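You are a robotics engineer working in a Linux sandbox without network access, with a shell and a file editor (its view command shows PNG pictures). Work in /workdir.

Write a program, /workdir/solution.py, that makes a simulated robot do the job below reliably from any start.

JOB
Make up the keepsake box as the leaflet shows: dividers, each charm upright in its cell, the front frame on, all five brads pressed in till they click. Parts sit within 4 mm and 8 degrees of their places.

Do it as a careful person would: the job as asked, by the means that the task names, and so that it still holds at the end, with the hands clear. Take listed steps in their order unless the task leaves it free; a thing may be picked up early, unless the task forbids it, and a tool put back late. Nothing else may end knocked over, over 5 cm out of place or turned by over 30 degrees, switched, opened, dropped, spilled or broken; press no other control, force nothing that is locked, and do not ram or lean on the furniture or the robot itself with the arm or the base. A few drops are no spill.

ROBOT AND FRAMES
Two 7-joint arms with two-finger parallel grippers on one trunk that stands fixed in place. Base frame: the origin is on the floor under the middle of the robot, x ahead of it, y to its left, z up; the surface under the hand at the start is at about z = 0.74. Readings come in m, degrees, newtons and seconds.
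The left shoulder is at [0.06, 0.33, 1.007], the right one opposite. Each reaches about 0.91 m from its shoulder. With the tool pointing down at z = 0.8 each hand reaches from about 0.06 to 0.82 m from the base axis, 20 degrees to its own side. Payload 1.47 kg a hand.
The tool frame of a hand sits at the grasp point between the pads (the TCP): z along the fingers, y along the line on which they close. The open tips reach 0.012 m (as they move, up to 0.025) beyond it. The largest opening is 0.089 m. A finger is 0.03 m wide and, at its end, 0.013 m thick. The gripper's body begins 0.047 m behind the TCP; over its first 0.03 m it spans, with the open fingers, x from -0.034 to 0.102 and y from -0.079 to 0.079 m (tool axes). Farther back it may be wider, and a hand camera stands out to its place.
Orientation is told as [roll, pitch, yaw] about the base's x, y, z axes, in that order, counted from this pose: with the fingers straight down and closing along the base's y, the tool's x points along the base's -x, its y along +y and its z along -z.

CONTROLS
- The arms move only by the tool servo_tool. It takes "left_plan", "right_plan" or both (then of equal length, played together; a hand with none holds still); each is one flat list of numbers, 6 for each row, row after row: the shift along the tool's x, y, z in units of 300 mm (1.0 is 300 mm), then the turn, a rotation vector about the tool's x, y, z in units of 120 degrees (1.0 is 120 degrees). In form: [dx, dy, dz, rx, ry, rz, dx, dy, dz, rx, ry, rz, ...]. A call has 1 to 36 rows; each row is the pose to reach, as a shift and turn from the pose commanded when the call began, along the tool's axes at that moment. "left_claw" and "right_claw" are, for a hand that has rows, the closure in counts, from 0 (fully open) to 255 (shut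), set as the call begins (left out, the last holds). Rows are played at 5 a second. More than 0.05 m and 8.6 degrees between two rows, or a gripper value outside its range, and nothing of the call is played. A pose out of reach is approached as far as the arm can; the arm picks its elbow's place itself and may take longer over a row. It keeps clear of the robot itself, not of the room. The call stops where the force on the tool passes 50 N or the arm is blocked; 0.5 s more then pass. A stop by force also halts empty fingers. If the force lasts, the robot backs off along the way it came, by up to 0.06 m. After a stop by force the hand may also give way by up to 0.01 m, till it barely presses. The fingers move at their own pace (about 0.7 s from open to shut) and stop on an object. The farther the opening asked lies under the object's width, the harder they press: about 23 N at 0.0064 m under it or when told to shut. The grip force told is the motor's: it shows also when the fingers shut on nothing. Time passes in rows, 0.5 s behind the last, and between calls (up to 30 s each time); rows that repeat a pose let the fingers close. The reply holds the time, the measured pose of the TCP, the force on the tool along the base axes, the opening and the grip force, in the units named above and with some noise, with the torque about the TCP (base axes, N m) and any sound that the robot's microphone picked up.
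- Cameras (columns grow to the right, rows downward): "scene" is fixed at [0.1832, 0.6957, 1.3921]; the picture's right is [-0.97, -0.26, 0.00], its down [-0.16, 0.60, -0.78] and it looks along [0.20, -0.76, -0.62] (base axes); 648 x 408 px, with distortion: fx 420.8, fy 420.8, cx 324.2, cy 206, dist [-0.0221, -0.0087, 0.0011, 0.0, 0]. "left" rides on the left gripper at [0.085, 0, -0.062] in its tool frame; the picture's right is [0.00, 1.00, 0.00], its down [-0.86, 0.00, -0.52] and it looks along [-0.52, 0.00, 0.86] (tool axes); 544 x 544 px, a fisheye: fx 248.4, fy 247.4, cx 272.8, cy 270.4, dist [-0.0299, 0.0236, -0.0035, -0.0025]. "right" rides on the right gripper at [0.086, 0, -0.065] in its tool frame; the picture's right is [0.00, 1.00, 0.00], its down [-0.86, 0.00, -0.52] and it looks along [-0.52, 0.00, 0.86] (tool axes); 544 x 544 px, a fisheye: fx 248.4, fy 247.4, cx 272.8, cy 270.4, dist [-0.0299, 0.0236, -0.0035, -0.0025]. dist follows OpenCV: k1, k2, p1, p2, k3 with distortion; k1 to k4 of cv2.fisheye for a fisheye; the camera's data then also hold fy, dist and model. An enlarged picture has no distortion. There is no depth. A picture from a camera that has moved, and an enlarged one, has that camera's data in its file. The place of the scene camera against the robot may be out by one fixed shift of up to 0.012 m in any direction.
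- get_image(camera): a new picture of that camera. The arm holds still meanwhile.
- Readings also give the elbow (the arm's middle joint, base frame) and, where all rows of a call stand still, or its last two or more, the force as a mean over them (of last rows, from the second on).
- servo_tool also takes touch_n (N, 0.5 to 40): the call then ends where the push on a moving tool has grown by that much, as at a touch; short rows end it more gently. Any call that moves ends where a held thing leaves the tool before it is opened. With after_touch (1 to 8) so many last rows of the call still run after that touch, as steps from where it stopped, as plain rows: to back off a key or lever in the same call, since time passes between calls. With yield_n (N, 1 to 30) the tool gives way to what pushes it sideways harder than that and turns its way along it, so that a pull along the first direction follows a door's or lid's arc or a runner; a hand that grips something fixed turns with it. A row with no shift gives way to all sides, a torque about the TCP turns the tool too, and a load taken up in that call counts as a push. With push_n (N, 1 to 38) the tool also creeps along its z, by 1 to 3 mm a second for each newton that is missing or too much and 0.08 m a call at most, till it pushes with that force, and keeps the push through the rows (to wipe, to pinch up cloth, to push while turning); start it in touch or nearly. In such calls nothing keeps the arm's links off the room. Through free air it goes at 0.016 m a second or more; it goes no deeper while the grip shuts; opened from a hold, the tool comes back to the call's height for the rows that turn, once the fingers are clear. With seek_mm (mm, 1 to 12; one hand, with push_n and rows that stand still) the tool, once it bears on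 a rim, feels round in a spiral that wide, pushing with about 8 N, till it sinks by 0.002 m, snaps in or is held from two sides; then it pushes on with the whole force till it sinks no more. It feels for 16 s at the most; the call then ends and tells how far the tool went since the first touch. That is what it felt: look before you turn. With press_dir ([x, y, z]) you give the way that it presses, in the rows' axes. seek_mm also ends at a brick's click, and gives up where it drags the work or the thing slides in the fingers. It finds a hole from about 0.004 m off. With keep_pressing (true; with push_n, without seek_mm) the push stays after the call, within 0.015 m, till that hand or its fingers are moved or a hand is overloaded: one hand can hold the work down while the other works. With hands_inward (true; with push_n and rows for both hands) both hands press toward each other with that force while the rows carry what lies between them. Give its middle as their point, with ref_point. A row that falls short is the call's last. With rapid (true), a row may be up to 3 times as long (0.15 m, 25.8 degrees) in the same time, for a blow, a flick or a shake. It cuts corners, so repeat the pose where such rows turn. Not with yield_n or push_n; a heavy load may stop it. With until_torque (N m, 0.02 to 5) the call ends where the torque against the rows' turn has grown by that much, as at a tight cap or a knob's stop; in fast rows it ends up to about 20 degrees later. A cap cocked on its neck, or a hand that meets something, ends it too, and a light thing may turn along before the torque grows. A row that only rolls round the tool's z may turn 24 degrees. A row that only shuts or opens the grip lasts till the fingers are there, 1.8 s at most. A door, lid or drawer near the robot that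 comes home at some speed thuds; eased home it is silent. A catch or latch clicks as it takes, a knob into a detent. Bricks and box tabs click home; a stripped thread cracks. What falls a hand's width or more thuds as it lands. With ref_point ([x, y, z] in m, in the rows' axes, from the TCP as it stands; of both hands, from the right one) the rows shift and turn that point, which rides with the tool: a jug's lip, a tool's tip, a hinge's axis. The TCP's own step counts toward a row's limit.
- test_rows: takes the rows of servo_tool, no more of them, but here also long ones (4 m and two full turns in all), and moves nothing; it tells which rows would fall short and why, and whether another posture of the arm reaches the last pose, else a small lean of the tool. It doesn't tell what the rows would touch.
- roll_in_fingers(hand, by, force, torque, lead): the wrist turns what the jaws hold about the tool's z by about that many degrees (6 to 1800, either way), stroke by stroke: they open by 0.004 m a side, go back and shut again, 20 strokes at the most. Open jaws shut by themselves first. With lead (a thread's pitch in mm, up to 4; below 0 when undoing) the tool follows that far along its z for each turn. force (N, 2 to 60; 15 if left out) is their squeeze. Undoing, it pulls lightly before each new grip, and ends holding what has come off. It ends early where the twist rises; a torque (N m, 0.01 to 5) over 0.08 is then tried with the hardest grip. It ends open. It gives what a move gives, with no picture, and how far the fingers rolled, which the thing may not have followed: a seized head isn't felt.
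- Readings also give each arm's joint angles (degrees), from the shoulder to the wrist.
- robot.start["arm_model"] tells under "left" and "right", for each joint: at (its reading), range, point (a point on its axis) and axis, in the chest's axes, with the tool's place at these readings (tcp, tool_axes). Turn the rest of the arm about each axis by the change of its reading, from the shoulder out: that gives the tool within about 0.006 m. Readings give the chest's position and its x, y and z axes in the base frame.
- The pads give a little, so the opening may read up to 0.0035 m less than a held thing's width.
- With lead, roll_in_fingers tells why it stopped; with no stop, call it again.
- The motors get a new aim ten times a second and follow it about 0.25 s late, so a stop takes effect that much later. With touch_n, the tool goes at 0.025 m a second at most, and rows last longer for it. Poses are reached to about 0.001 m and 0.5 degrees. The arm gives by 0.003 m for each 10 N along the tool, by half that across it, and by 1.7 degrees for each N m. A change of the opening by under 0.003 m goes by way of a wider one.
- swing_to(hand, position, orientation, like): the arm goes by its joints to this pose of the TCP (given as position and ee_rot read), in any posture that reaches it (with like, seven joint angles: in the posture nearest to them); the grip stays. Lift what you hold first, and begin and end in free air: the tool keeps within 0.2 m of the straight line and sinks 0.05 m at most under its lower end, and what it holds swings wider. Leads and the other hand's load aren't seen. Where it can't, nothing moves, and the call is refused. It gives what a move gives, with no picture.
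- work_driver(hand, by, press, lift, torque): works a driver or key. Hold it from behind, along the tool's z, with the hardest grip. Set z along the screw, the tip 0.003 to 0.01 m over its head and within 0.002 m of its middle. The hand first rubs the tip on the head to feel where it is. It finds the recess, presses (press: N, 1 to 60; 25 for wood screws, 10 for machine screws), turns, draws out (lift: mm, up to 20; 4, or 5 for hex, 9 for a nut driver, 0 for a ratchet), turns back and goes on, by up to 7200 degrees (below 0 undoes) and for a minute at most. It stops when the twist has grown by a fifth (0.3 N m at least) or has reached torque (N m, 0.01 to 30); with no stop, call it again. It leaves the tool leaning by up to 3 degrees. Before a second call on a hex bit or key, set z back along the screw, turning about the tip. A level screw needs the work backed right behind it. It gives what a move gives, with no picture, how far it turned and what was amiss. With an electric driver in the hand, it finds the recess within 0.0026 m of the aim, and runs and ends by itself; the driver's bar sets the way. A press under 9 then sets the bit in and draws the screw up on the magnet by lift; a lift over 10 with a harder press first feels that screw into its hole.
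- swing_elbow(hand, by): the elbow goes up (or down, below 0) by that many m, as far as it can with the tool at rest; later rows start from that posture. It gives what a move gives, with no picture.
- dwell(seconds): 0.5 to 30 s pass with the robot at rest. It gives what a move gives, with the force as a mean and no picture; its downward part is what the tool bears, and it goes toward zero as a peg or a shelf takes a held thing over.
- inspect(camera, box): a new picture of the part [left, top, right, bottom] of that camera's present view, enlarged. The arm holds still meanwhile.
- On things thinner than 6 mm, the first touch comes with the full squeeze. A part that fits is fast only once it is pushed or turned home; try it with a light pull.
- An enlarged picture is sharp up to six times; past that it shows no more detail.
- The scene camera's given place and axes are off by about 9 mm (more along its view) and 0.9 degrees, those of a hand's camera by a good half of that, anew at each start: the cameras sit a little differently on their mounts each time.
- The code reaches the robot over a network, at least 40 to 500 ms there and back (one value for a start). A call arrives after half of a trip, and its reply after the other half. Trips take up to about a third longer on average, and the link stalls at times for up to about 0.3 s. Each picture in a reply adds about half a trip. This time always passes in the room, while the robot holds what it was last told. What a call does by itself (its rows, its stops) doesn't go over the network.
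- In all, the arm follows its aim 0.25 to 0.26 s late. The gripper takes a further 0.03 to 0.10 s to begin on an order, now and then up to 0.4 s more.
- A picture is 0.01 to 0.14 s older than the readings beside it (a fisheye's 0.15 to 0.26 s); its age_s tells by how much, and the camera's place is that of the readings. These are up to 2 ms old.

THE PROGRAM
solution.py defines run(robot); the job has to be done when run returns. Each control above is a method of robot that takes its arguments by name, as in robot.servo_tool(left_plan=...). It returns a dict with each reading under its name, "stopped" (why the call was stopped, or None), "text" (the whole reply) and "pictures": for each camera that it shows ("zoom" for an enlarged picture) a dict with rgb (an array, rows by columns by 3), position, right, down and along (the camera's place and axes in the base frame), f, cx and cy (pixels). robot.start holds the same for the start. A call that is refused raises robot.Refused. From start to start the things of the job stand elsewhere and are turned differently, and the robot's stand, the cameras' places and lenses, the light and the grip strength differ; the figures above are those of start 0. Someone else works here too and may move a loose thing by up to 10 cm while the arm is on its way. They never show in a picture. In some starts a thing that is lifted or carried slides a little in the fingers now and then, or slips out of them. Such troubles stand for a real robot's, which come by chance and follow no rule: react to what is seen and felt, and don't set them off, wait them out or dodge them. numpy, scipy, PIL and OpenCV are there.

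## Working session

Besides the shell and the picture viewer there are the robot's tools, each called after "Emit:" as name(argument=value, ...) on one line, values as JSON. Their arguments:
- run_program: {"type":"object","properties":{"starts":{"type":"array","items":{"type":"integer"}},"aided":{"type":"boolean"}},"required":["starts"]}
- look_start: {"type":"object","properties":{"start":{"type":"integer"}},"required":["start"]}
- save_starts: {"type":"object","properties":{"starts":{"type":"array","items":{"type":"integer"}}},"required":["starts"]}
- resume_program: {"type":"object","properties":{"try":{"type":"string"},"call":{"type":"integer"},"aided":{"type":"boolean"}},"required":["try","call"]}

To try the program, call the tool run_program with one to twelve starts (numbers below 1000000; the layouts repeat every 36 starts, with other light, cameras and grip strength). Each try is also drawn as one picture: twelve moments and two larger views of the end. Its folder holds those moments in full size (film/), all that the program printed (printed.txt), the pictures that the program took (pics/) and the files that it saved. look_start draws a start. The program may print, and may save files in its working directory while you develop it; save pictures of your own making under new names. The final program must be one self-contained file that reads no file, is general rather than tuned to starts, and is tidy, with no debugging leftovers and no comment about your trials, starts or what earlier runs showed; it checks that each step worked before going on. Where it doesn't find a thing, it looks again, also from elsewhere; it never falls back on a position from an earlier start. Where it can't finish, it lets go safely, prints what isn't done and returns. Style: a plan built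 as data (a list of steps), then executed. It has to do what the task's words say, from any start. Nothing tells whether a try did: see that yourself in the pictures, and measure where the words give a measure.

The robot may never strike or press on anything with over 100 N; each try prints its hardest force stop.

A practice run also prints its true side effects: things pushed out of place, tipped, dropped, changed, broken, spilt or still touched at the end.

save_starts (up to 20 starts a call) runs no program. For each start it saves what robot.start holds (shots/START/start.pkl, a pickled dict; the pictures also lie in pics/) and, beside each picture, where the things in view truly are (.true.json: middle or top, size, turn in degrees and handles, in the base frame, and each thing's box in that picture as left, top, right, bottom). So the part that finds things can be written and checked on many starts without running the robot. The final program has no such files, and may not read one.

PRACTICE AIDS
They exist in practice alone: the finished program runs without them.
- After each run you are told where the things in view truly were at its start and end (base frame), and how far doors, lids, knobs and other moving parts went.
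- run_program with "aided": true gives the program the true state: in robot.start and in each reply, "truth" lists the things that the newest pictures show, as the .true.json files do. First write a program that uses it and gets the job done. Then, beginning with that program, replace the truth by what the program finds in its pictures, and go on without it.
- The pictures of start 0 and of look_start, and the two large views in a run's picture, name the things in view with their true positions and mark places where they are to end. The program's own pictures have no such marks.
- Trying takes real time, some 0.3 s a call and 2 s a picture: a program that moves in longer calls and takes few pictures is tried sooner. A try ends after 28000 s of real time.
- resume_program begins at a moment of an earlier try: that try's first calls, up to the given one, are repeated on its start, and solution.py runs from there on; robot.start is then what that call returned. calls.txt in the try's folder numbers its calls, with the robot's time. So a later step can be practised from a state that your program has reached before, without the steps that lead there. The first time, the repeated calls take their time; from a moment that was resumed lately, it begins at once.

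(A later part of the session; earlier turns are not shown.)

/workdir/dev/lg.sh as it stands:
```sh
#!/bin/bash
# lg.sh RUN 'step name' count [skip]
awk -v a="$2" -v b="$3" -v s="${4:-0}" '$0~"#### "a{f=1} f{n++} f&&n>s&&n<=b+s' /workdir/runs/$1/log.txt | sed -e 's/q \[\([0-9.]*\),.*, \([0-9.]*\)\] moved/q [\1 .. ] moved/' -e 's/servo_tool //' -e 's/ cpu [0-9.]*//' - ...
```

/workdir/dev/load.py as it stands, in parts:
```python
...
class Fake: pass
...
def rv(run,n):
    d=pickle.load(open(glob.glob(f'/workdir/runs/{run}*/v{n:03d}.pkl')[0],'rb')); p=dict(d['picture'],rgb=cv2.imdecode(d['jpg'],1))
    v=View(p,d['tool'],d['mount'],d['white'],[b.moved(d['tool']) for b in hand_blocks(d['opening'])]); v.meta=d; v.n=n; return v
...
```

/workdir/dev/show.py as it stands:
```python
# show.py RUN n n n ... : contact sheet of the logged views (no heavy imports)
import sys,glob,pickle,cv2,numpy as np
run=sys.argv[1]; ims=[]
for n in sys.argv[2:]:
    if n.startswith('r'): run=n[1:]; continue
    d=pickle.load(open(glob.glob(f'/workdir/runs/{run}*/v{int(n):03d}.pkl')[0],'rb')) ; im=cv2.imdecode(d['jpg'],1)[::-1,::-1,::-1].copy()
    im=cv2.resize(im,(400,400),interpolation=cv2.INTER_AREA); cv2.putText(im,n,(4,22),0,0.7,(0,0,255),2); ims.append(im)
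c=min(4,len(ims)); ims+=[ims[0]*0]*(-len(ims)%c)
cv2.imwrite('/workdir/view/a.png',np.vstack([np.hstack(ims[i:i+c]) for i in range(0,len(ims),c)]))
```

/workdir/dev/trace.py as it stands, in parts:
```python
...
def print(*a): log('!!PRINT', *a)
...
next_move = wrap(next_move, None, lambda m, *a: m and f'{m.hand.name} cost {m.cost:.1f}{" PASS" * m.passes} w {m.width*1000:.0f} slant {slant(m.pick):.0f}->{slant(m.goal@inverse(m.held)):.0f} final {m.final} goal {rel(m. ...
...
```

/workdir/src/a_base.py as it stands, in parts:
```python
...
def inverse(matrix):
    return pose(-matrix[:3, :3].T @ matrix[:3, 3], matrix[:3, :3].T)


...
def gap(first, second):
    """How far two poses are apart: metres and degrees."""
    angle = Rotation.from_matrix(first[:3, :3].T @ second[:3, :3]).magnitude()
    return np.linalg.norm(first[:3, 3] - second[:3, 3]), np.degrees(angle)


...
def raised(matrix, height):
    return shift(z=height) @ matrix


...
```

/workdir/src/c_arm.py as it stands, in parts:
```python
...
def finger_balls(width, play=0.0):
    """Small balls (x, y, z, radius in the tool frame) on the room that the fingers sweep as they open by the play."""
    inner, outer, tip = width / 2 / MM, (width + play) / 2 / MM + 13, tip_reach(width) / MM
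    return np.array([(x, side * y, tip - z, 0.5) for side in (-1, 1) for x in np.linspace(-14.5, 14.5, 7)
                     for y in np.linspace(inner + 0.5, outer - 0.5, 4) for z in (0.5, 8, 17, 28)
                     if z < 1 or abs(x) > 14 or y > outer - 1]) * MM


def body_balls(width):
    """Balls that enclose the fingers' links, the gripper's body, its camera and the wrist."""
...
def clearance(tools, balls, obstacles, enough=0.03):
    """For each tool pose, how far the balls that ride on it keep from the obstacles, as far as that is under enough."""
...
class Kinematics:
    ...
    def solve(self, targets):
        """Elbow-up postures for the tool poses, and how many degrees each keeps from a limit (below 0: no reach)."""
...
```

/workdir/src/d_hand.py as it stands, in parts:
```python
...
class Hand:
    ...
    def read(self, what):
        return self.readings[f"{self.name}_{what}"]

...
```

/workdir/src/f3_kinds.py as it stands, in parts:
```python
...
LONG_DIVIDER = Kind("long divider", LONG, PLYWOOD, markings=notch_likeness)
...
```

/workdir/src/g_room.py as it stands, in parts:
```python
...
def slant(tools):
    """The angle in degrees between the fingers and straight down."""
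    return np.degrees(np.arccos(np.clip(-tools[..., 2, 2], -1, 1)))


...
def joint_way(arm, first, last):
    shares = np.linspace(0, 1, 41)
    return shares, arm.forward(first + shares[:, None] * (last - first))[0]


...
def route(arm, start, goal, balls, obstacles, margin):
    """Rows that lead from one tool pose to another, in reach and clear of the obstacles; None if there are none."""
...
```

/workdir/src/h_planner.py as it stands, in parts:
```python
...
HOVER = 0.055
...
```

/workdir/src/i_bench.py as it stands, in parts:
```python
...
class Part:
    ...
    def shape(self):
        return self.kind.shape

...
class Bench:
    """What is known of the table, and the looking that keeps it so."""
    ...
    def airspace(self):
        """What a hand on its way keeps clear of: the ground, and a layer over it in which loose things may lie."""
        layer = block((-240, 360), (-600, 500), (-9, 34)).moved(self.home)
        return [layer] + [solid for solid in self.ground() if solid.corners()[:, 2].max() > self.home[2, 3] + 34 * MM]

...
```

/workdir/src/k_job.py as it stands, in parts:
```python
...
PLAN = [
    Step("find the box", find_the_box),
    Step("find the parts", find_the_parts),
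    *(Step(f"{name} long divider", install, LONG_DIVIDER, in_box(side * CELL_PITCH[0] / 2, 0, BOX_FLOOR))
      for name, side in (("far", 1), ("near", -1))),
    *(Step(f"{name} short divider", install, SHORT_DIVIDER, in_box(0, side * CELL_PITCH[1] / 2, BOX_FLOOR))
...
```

Emit:
run_program(starts=[6,7,8,9,10,11,12,13])

```text
start 6: the program ran to its end; ended at 625 s after 377 calls; force stops 0; side effects: none; picture: runs/017_start6/film.png
truly, at the start (base frame, m): long divider middle [0.299, -0.23, 0.756], turned -90.0 degrees; long divider middle [0.257, -0.23, 0.756], turned -90.0 degrees; short divider middle [0.299, 0.005, 0.756], turned -90.0 degrees; short divider middle [0.257, 0.005, 0.756], turned -90.0 degrees; blue snowflake mount middle [0.65, -0.337, 0.753], turned -47.0 degrees; yellow balloon mount middle [0.423, -0.216, 0.762], turned 87.0 degrees; green bird mount middle [0.515, -0.236, 0.762], turned -86.0 degrees; pink cat mount middle [0.334, -0.353, 0.762], turned 10.0 degrees; red heart mount middle [0.627, -0.246, 0.753], turned -171.0 degrees; cream birdcage mount middle [0.346, -0.27, 0.762], turned 173.0 degrees; teal key mount middle [0.466, -0.321, 0.762], turned -35.0 degrees; purple flower mount middle [0.531, -0.16, 0.762], turned 63.0 degrees; orange camera mount middle [0.448, -0.412, 0.753], turned -140.0 degrees; front frame middle [0.443, 0.248, 0.757], turned -90.0 degrees; brass brad middle [0.281, 0.34, 0.766], turned -90.0 degrees; brass brad middle [0.281, 0.293, 0.766], turned -90.0 degrees
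truly, at the end (base frame, m): long divider middle [0.463, 0.006, 0.761], turned -90.0 degrees; long divider middle [0.414, 0.006, 0.761], turned -90.0 degrees; short divider middle [0.438, 0.034, 0.761], turned -180.0 degrees; short divider middle [0.438, -0.023, 0.761], turned 0.0 degrees; blue snowflake mount middle [0.65, -0.337, 0.753], turned -47.0 degrees; yellow balloon mount middle [0.423, -0.216, 0.762], turned 87.0 degrees; green bird mount middle [0.515, -0.236, 0.762], turned -86.0 degrees; pink cat mount middle [0.334, -0.353, 0.762], turned 10.0 degrees; red heart mount middle [0.627, -0.246, 0.753], turned -171.0 degrees; cream birdcage mount middle [0.346, -0.27, 0.762], turned 173.0 degrees; teal key mount middle [0.466, -0.321, 0.762], turned -35.0 degrees; purple flower mount middle [0.531, -0.16, 0.762], turned 63.0 degrees; orange camera mount middle [0.448, -0.412, 0.753], turned -140.0 degrees; front frame middle [0.443, 0.248, 0.757], turned -90.0 degrees; brass brad middle [0.281, 0.34, 0.766], turned -90.0 degrees; brass brad middle [0.281, 0.293, 0.766], turned -90.0 degrees

start 7: the program ran to its end; ended at 410 s after 256 calls; force stops 0; side effects: none; picture: runs/017_start7/film.png
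truly, at the start (base frame, m): long divider middle [0.299, -0.23, 0.756], turned -90.0 degrees; long divider middle [0.257, -0.23, 0.756], turned -90.0 degrees; short divider middle [0.299, 0.005, 0.756], turned -90.0 degrees; short divider middle [0.257, 0.005, 0.756], turned -90.0 degrees; blue snowflake mount middle [0.524, -0.148, 0.762], turned -38.0 degrees; yellow balloon mount middle [0.341, -0.273, 0.762], turned -90.0 degrees; green bird mount middle [0.515, -0.236, 0.762], turned -86.0 degrees; pink cat mount middle [0.603, -0.403, 0.753], turned -103.0 degrees; red heart mount middle [0.422, -0.42, 0.753], turned -110.0 degrees; cream birdcage mount middle [0.297, -0.362, 0.76], turned 14.0 degrees; teal key mount middle [0.441, -0.148, 0.762], turned 67.0 degrees; purple flower mount middle [0.442, -0.231, 0.762], turned -105.0 degrees; orange camera mount middle [0.638, -0.297, 0.753], turned 168.0 degrees; front frame middle [0.443, 0.248, 0.757], turned -90.0 degrees; brass brad middle [0.328, 0.342, 0.764], turned 76.0 degrees; brass brad middle [0.281, 0.293, 0.766], turned -90.0 degrees
truly, at the end (base frame, m): long divider middle [0.461, 0.004, 0.761], turned -90.0 degrees; long divider middle [0.412, 0.004, 0.761], turned 90.0 degrees; short divider middle [0.436, 0.033, 0.761], turned -180.0 degrees; short divider middle [0.436, -0.024, 0.761], turned -180.0 degrees; blue snowflake mount middle [0.524, -0.148, 0.762], turned -38.0 degrees; yellow balloon mount middle [0.341, -0.273, 0.762], turned -90.0 degrees; green bird mount middle [0.515, -0.236, 0.762], turned -86.0 degrees; pink cat mount middle [0.603, -0.403, 0.753], turned -103.0 degrees; red heart mount middle [0.422, -0.42, 0.753], turned -110.0 degrees; cream birdcage mount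 middle [0.297, -0.362, 0.76], turned 13.0 degrees; teal key mount middle [0.441, -0.148, 0.762], turned 67.0 degrees; purple flower mount middle [0.442, -0.231, 0.762], turned -105.0 degrees; orange camera mount middle [0.638, -0.297, 0.753], turned 168.0 degrees; front frame middle [0.443, 0.248, 0.757], turned -90.0 degrees; brass brad middle [0.328, 0.342, 0.764], turned 76.0 degrees; brass brad middle [0.281, 0.293, 0.766], turned -90.0 degrees

start 8: the program ran to its end; ended at 2360 s after 1006 calls; force stops 0; side effects: none; picture: runs/017_start8/film.png
truly, at the start (base frame, m): long divider middle [0.349, -0.28, 0.756], turned -90.0 degrees; long divider middle [0.307, -0.28, 0.756], turned -90.0 degrees; short divider middle [0.349, -0.045, 0.756], turned -90.0 degrees; short divider middle [0.307, -0.045, 0.756], turned -90.0 degrees; blue snowflake mount middle [0.707, -0.304, 0.753], turned 170.0 degrees; yellow balloon mount middle [0.398, -0.207, 0.762], turned -99.0 degrees; green bird mount middle [0.632, -0.384, 0.758], turned 57.0 degrees; pink cat mount middle [0.476, -0.377, 0.762], turned -129.0 degrees; red heart mount middle [0.547, -0.272, 0.762], turned -145.0 degrees; cream birdcage mount middle [0.469, -0.28, 0.762], turned 172.0 degrees; teal key mount middle [0.372, -0.482, 0.753], turned -66.0 degrees; purple flower mount middle [0.399, -0.353, 0.762], turned -154.0 degrees; orange camera mount middle [0.519, -0.457, 0.753], turned 104.0 degrees; front frame middle [0.493, 0.198, 0.757], turned -90.0 degrees; brass brad middle [0.331, 0.29, 0.766], turned -90.0 degrees; brass brad middle [0.331, 0.243, 0.766], turned -90.0 degrees
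truly, at the end (base frame, m): long divider middle [0.513, -0.046, 0.761], turned -90.0 degrees; long divider middle [0.275, 0.158, 0.747], turned -90.0 degrees; short divider middle [0.349, -0.045, 0.756], turned -90.0 degrees; short divider middle [0.307, -0.045, 0.756], turned -90.0 degrees; yellow balloon mount middle [0.427, -0.196, 0.762], turned -97.0 degrees; green bird mount middle [0.632, -0.384, 0.758], turned 57.0 degrees; pink cat mount middle [0.476, -0.377, 0.762], turned -129.0 degrees; red heart mount middle [0.547, -0.272, 0.762], turned -145.0 degrees; cream birdcage mount middle [0.469, -0.28, 0.762], turned 172.0 degrees; teal key mount middle [0.372, -0.482, 0.753], turned -66.0 degrees; purple flower mount middle [0.399, -0.353, 0.762], turned -154.0 degrees; orange camera mount middle [0.519, -0.457, 0.753], turned 104.0 degrees; front frame middle [0.493, 0.198, 0.757], turned -90.0 degrees; brass brad middle [0.331, 0.29, 0.766], turned -90.0 degrees; brass brad middle [0.331, 0.243, 0.766], turned -90.0 degrees; brass brad middle [0.331, 0.149, 0.766], turned -90.0 degrees

start 9: the program ran to its end; ended at 489 s after 263 calls; force stops 0; side effects: none; picture: runs/017_start9/film.png
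truly, at the start (base frame, m): long divider middle [0.399, -0.23, 0.756], turned -90.0 degrees; long divider middle [0.357, -0.23, 0.756], turned -90.0 degrees; short divider middle [0.399, 0.005, 0.756], turned -90.0 degrees; short divider middle [0.357, 0.005, 0.756], turned -90.0 degrees; blue snowflake mount middle [0.715, -0.367, 0.753], turned 152.0 degrees; yellow balloon mount middle [0.465, -0.155, 0.762], turned -90.0 degrees; green bird mount middle [0.719, -0.242, 0.753], turned -93.0 degrees; pink cat mount middle [0.51, -0.27, 0.762], turned 49.0 degrees; red heart mount middle [0.607, -0.235, 0.762], turned 54.0 degrees; cream birdcage mount middle [0.377, -0.375, 0.758], turned -152.0 degrees; teal key mount middle [0.596, -0.329, 0.762], turned -41.0 degrees; purple flower mount middle [0.54, -0.155, 0.762], turned -93.0 degrees; orange camera mount middle [0.457, -0.435, 0.753], turned 72.0 degrees; front frame middle [0.543, 0.248, 0.757], turned -90.0 degrees; brass brad middle [0.381, 0.34, 0.766], turned -90.0 degrees; brass brad middle [0.381, 0.293, 0.766], turned -90.0 degrees
truly, at the end (base frame, m): long divider middle [0.566, 0.006, 0.761], turned -90.0 degrees; long divider middle [0.517, 0.006, 0.761], turned -90.0 degrees; short divider middle [0.541, 0.034, 0.761], turned 1.0 degrees; short divider middle [0.541, -0.023, 0.761], turned -180.0 degrees; blue snowflake mount middle [0.715, -0.367, 0.753], turned 152.0 degrees; yellow balloon mount middle [0.465, -0.155, 0.762], turned -90.0 degrees; green bird mount middle [0.719, -0.242, 0.753], turned -93.0 degrees; pink cat mount middle [0.51, -0.27, 0.762], turned 49.0 degrees; red heart mount middle [0.607, -0.235, 0.762], turned 54.0 degrees; cream birdcage mount middle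 [0.377, -0.376, 0.758], turned -152.0 degrees; teal key mount middle [0.596, -0.329, 0.762], turned -41.0 degrees; purple flower mount middle [0.54, -0.155, 0.762], turned -93.0 degrees; orange camera mount middle [0.457, -0.435, 0.753], turned 72.0 degrees; front frame middle [0.543, 0.248, 0.757], turned -90.0 degrees; brass brad middle [0.364, 0.194, 0.765], turned 25.0 degrees; folded teal baby t-shirt middle [0.503, -0.655, 0.77], turned -89.0 degrees

start 10: the program ran to its end; ended at 508 s after 246 calls; force stops 0; side effects: none; picture: runs/017_start10/film.png
truly, at the start (base frame, m): long divider middle [0.449, -0.23, 0.756], turned -90.0 degrees; long divider middle [0.407, -0.23, 0.756], turned -90.0 degrees; short divider middle [0.449, 0.005, 0.756], turned -90.0 degrees; short divider middle [0.407, 0.005, 0.756], turned -90.0 degrees; blue snowflake mount middle [0.516, -0.399, 0.753], turned -37.0 degrees; yellow balloon mount middle [0.515, -0.155, 0.762], turned -90.0 degrees; green bird mount middle [0.604, -0.376, 0.758], turned -70.0 degrees; pink cat mount middle [0.433, -0.391, 0.753], turned 67.0 degrees; red heart mount middle [0.665, -0.155, 0.762], turned -89.0 degrees; cream birdcage mount middle [0.496, -0.24, 0.762], turned 168.0 degrees; teal key mount middle [0.702, -0.307, 0.762], turned -166.0 degrees; purple flower mount middle [0.6, -0.135, 0.762], turned -167.0 degrees; orange camera mount middle [0.586, -0.3, 0.762], turned -138.0 degrees; front frame middle [0.593, 0.248, 0.757], turned -90.0 degrees; brass brad middle [0.431, 0.34, 0.766], turned -90.0 degrees; brass brad middle [0.431, 0.293, 0.766], turned -90.0 degrees
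truly, at the end (base frame, m): long divider middle [0.604, -0.021, 0.771], turned -91.0 degrees; long divider middle [0.407, -0.23, 0.756], turned -90.0 degrees; short divider middle [0.449, 0.005, 0.756], turned -90.0 degrees; short divider middle [0.407, 0.005, 0.756], turned -90.0 degrees; blue snowflake mount middle [0.516, -0.399, 0.753], turned -37.0 degrees; yellow balloon mount middle [0.515, -0.155, 0.762], turned -90.0 degrees; green bird mount middle [0.604, -0.376, 0.758], turned -70.0 degrees; pink cat mount middle [0.433, -0.391, 0.753], turned 67.0 degrees; red heart mount middle [0.665, -0.155, 0.762], turned -89.0 degrees; cream birdcage mount middle [0.554, -0.216, 0.762], turned 167.0 degrees; teal key mount middle [0.702, -0.307, 0.762], turned -166.0 degrees; purple flower mount middle [0.6, -0.135, 0.762], turned -167.0 degrees; orange camera mount middle [0.586, -0.3, 0.762], turned -138.0 degrees; front frame middle [0.593, 0.248, 0.757], turned -90.0 degrees; brass brad middle [0.485, 0.085, 0.758], turned 36.0 degrees; keepsake project board middle [0.543, 0.005, 0.755], turned -90.0 degrees

start 11: the program ran to its end; ended at 415 s after 266 calls; force stops 0; side effects: none; picture: runs/017_start11/film.png
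truly, at the start (base frame, m): long divider middle [0.349, -0.33, 0.756], turned -90.0 degrees; long divider middle [0.307, -0.33, 0.756], turned -90.0 degrees; short divider middle [0.349, -0.095, 0.756], turned -90.0 degrees; short divider middle [0.307, -0.095, 0.756], turned -90.0 degrees; blue snowflake mount middle [0.694, -0.512, 0.753], turned 22.0 degrees; yellow balloon mount middle [0.411, -0.24, 0.762], turned 60.0 degrees; green bird mount middle [0.565, -0.336, 0.762], turned -86.0 degrees; pink cat mount middle [0.415, -0.417, 0.762], turned -93.0 degrees; red heart mount middle [0.393, -0.515, 0.753], turned 23.0 degrees; cream birdcage mount middle [0.63, -0.409, 0.758], turned -69.0 degrees; teal key mount middle [0.545, -0.523, 0.753], turned -74.0 degrees; purple flower mount middle [0.49, -0.255, 0.762], turned -93.0 degrees; orange camera mount middle [0.444, -0.333, 0.762], turned -71.0 degrees; front frame middle [0.493, 0.148, 0.757], turned -90.0 degrees; brass brad middle [0.324, 0.292, 0.755], turned -159.0 degrees; brass brad middle [0.331, 0.193, 0.766], turned -90.0 degrees
truly, at the end (base frame, m): long divider middle [0.514, -0.094, 0.761], turned 90.0 degrees; long divider middle [0.465, -0.094, 0.761], turned -90.0 degrees; short divider middle [0.489, -0.065, 0.761], turned 180.0 degrees; short divider middle [0.489, -0.122, 0.761], turned 180.0 degrees; blue snowflake mount middle [0.694, -0.512, 0.753], turned 22.0 degrees; yellow balloon mount middle [0.411, -0.24, 0.762], turned 60.0 degrees; green bird mount middle [0.565, -0.336, 0.762], turned -86.0 degrees; pink cat mount middle [0.415, -0.417, 0.762], turned -93.0 degrees; red heart mount middle [0.393, -0.515, 0.753], turned 23.0 degrees; cream birdcage mount middle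 [0.63, -0.409, 0.758], turned -69.0 degrees; teal key mount middle [0.545, -0.523, 0.753], turned -74.0 degrees; purple flower mount middle [0.49, -0.255, 0.762], turned -93.0 degrees; orange camera mount middle [0.444, -0.333, 0.762], turned -71.0 degrees; front frame middle [0.493, 0.148, 0.757], turned -90.0 degrees; brass brad middle [0.324, 0.292, 0.755], turned -159.0 degrees; brass brad middle [0.331, 0.193, 0.766], turned -90.0 degrees

start 12: the program ran to its end; ended at 710 s after 417 calls; force stops 0; side effects: none; picture: runs/017_start12/film.png
truly, at the start (base frame, m): long divider middle [0.449, -0.28, 0.756], turned -90.0 degrees; long divider middle [0.401, -0.279, 0.756], turned -84.0 degrees; short divider middle [0.449, -0.045, 0.756], turned -90.0 degrees; short divider middle [0.407, -0.045, 0.756], turned -90.0 degrees; blue snowflake mount middle [0.54, -0.473, 0.753], turned -95.0 degrees; yellow balloon mount middle [0.498, -0.198, 0.762], turned -55.0 degrees; green bird mount middle [0.494, -0.28, 0.762], turned -15.0 degrees; pink cat mount middle [0.657, -0.346, 0.762], turned 159.0 degrees; red heart mount middle [0.665, -0.205, 0.762], turned -89.0 degrees; cream birdcage mount middle [0.597, -0.219, 0.762], turned 87.0 degrees; teal key mount middle [0.454, -0.433, 0.758], turned -66.0 degrees; purple flower mount middle [0.732, -0.402, 0.758], turned -42.0 degrees; orange camera mount middle [0.59, -0.286, 0.762], turned -87.0 degrees; front frame middle [0.593, 0.198, 0.757], turned -90.0 degrees; brass brad middle [0.417, 0.283, 0.766], turned -120.0 degrees; brass brad middle [0.431, 0.243, 0.766], turned -90.0 degrees
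truly, at the end (base frame, m): long divider middle [0.613, -0.045, 0.761], turned -90.0 degrees; long divider middle [0.564, -0.045, 0.761], turned 90.0 degrees; short divider middle [0.588, -0.017, 0.761], turned 180.0 degrees; short divider middle [0.588, -0.073, 0.761], turned 0.0 degrees; blue snowflake mount middle [0.54, -0.473, 0.753], turned -95.0 degrees; yellow balloon mount middle [0.498, -0.198, 0.762], turned -55.0 degrees; green bird mount middle [0.494, -0.28, 0.762], turned -15.0 degrees; pink cat mount middle [0.657, -0.346, 0.762], turned 159.0 degrees; red heart mount middle [0.665, -0.205, 0.762], turned -89.0 degrees; cream birdcage mount middle [0.597, -0.219, 0.762], turned 87.0 degrees; teal key mount middle [0.454, -0.433, 0.758], turned -66.0 degrees; purple flower mount middle [0.732, -0.402, 0.758], turned -42.0 degrees; orange camera mount middle [0.59, -0.286, 0.762], turned -87.0 degrees; front frame middle [0.593, 0.198, 0.757], turned -90.0 degrees; brass brad middle [0.417, 0.283, 0.766], turned -120.0 degrees; brass brad middle [0.431, 0.243, 0.766], turned -90.0 degrees

start 13: the program ran to its end; ended at 547 s after 339 calls; force stops 0; side effects: none; picture: runs/017_start13/film.png
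truly, at the start (base frame, m): long divider middle [0.499, -0.28, 0.756], turned -90.0 degrees; long divider middle [0.457, -0.28, 0.756], turned -90.0 degrees; short divider middle [0.499, -0.045, 0.756], turned -90.0 degrees; short divider middle [0.457, -0.045, 0.756], turned -90.0 degrees; blue snowflake mount middle [0.417, -0.163, 0.759], turned 90.0 degrees; yellow balloon mount middle [0.754, -0.458, 0.753], turned 131.0 degrees; green bird mount middle [0.708, -0.233, 0.762], turned -53.0 degrees; pink cat mount middle [0.565, -0.367, 0.762], turned -93.0 degrees; red heart mount middle [0.86, -0.312, 0.753], turned -117.0 degrees; cream birdcage mount middle [0.544, -0.259, 0.762], turned -11.0 degrees; teal key mount middle [0.675, -0.343, 0.762], turned 134.0 degrees; purple flower mount middle [0.548, -0.465, 0.753], turned 128.0 degrees; orange camera mount middle [0.669, -0.497, 0.753], turned 139.0 degrees; front frame middle [0.643, 0.198, 0.757], turned -90.0 degrees; brass brad middle [0.481, 0.29, 0.766], turned -90.0 degrees; brass brad middle [0.481, 0.243, 0.766], turned -90.0 degrees
truly, at the end (base frame, m): long divider middle [0.662, -0.045, 0.761], turned -90.0 degrees; long divider middle [0.647, 0.196, 0.767], turned -97.0 degrees; short divider middle [0.499, -0.045, 0.756], turned -90.0 degrees; short divider middle [0.457, -0.045, 0.756], turned -90.0 degrees; blue snowflake mount middle [0.417, -0.163, 0.759], turned 90.0 degrees; yellow balloon mount middle [0.754, -0.458, 0.753], turned 131.0 degrees; green bird mount middle [0.708, -0.233, 0.762], turned -53.0 degrees; pink cat mount middle [0.565, -0.367, 0.762], turned -93.0 degrees; red heart mount middle [0.86, -0.312, 0.753], turned -117.0 degrees; cream birdcage mount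 middle [0.544, -0.259, 0.762], turned -11.0 degrees; teal key mount middle [0.675, -0.343, 0.762], turned 134.0 degrees; purple flower mount middle [0.548, -0.465, 0.753], turned 128.0 degrees; orange camera mount middle [0.669, -0.497, 0.753], turned 139.0 degrees; front frame middle [0.643, 0.198, 0.757], turned -90.0 degrees; brass brad middle [0.481, 0.149, 0.766], turned -90.0 degrees; brass brad middle [0.481, 0.102, 0.766], turned -90.0 degrees
```

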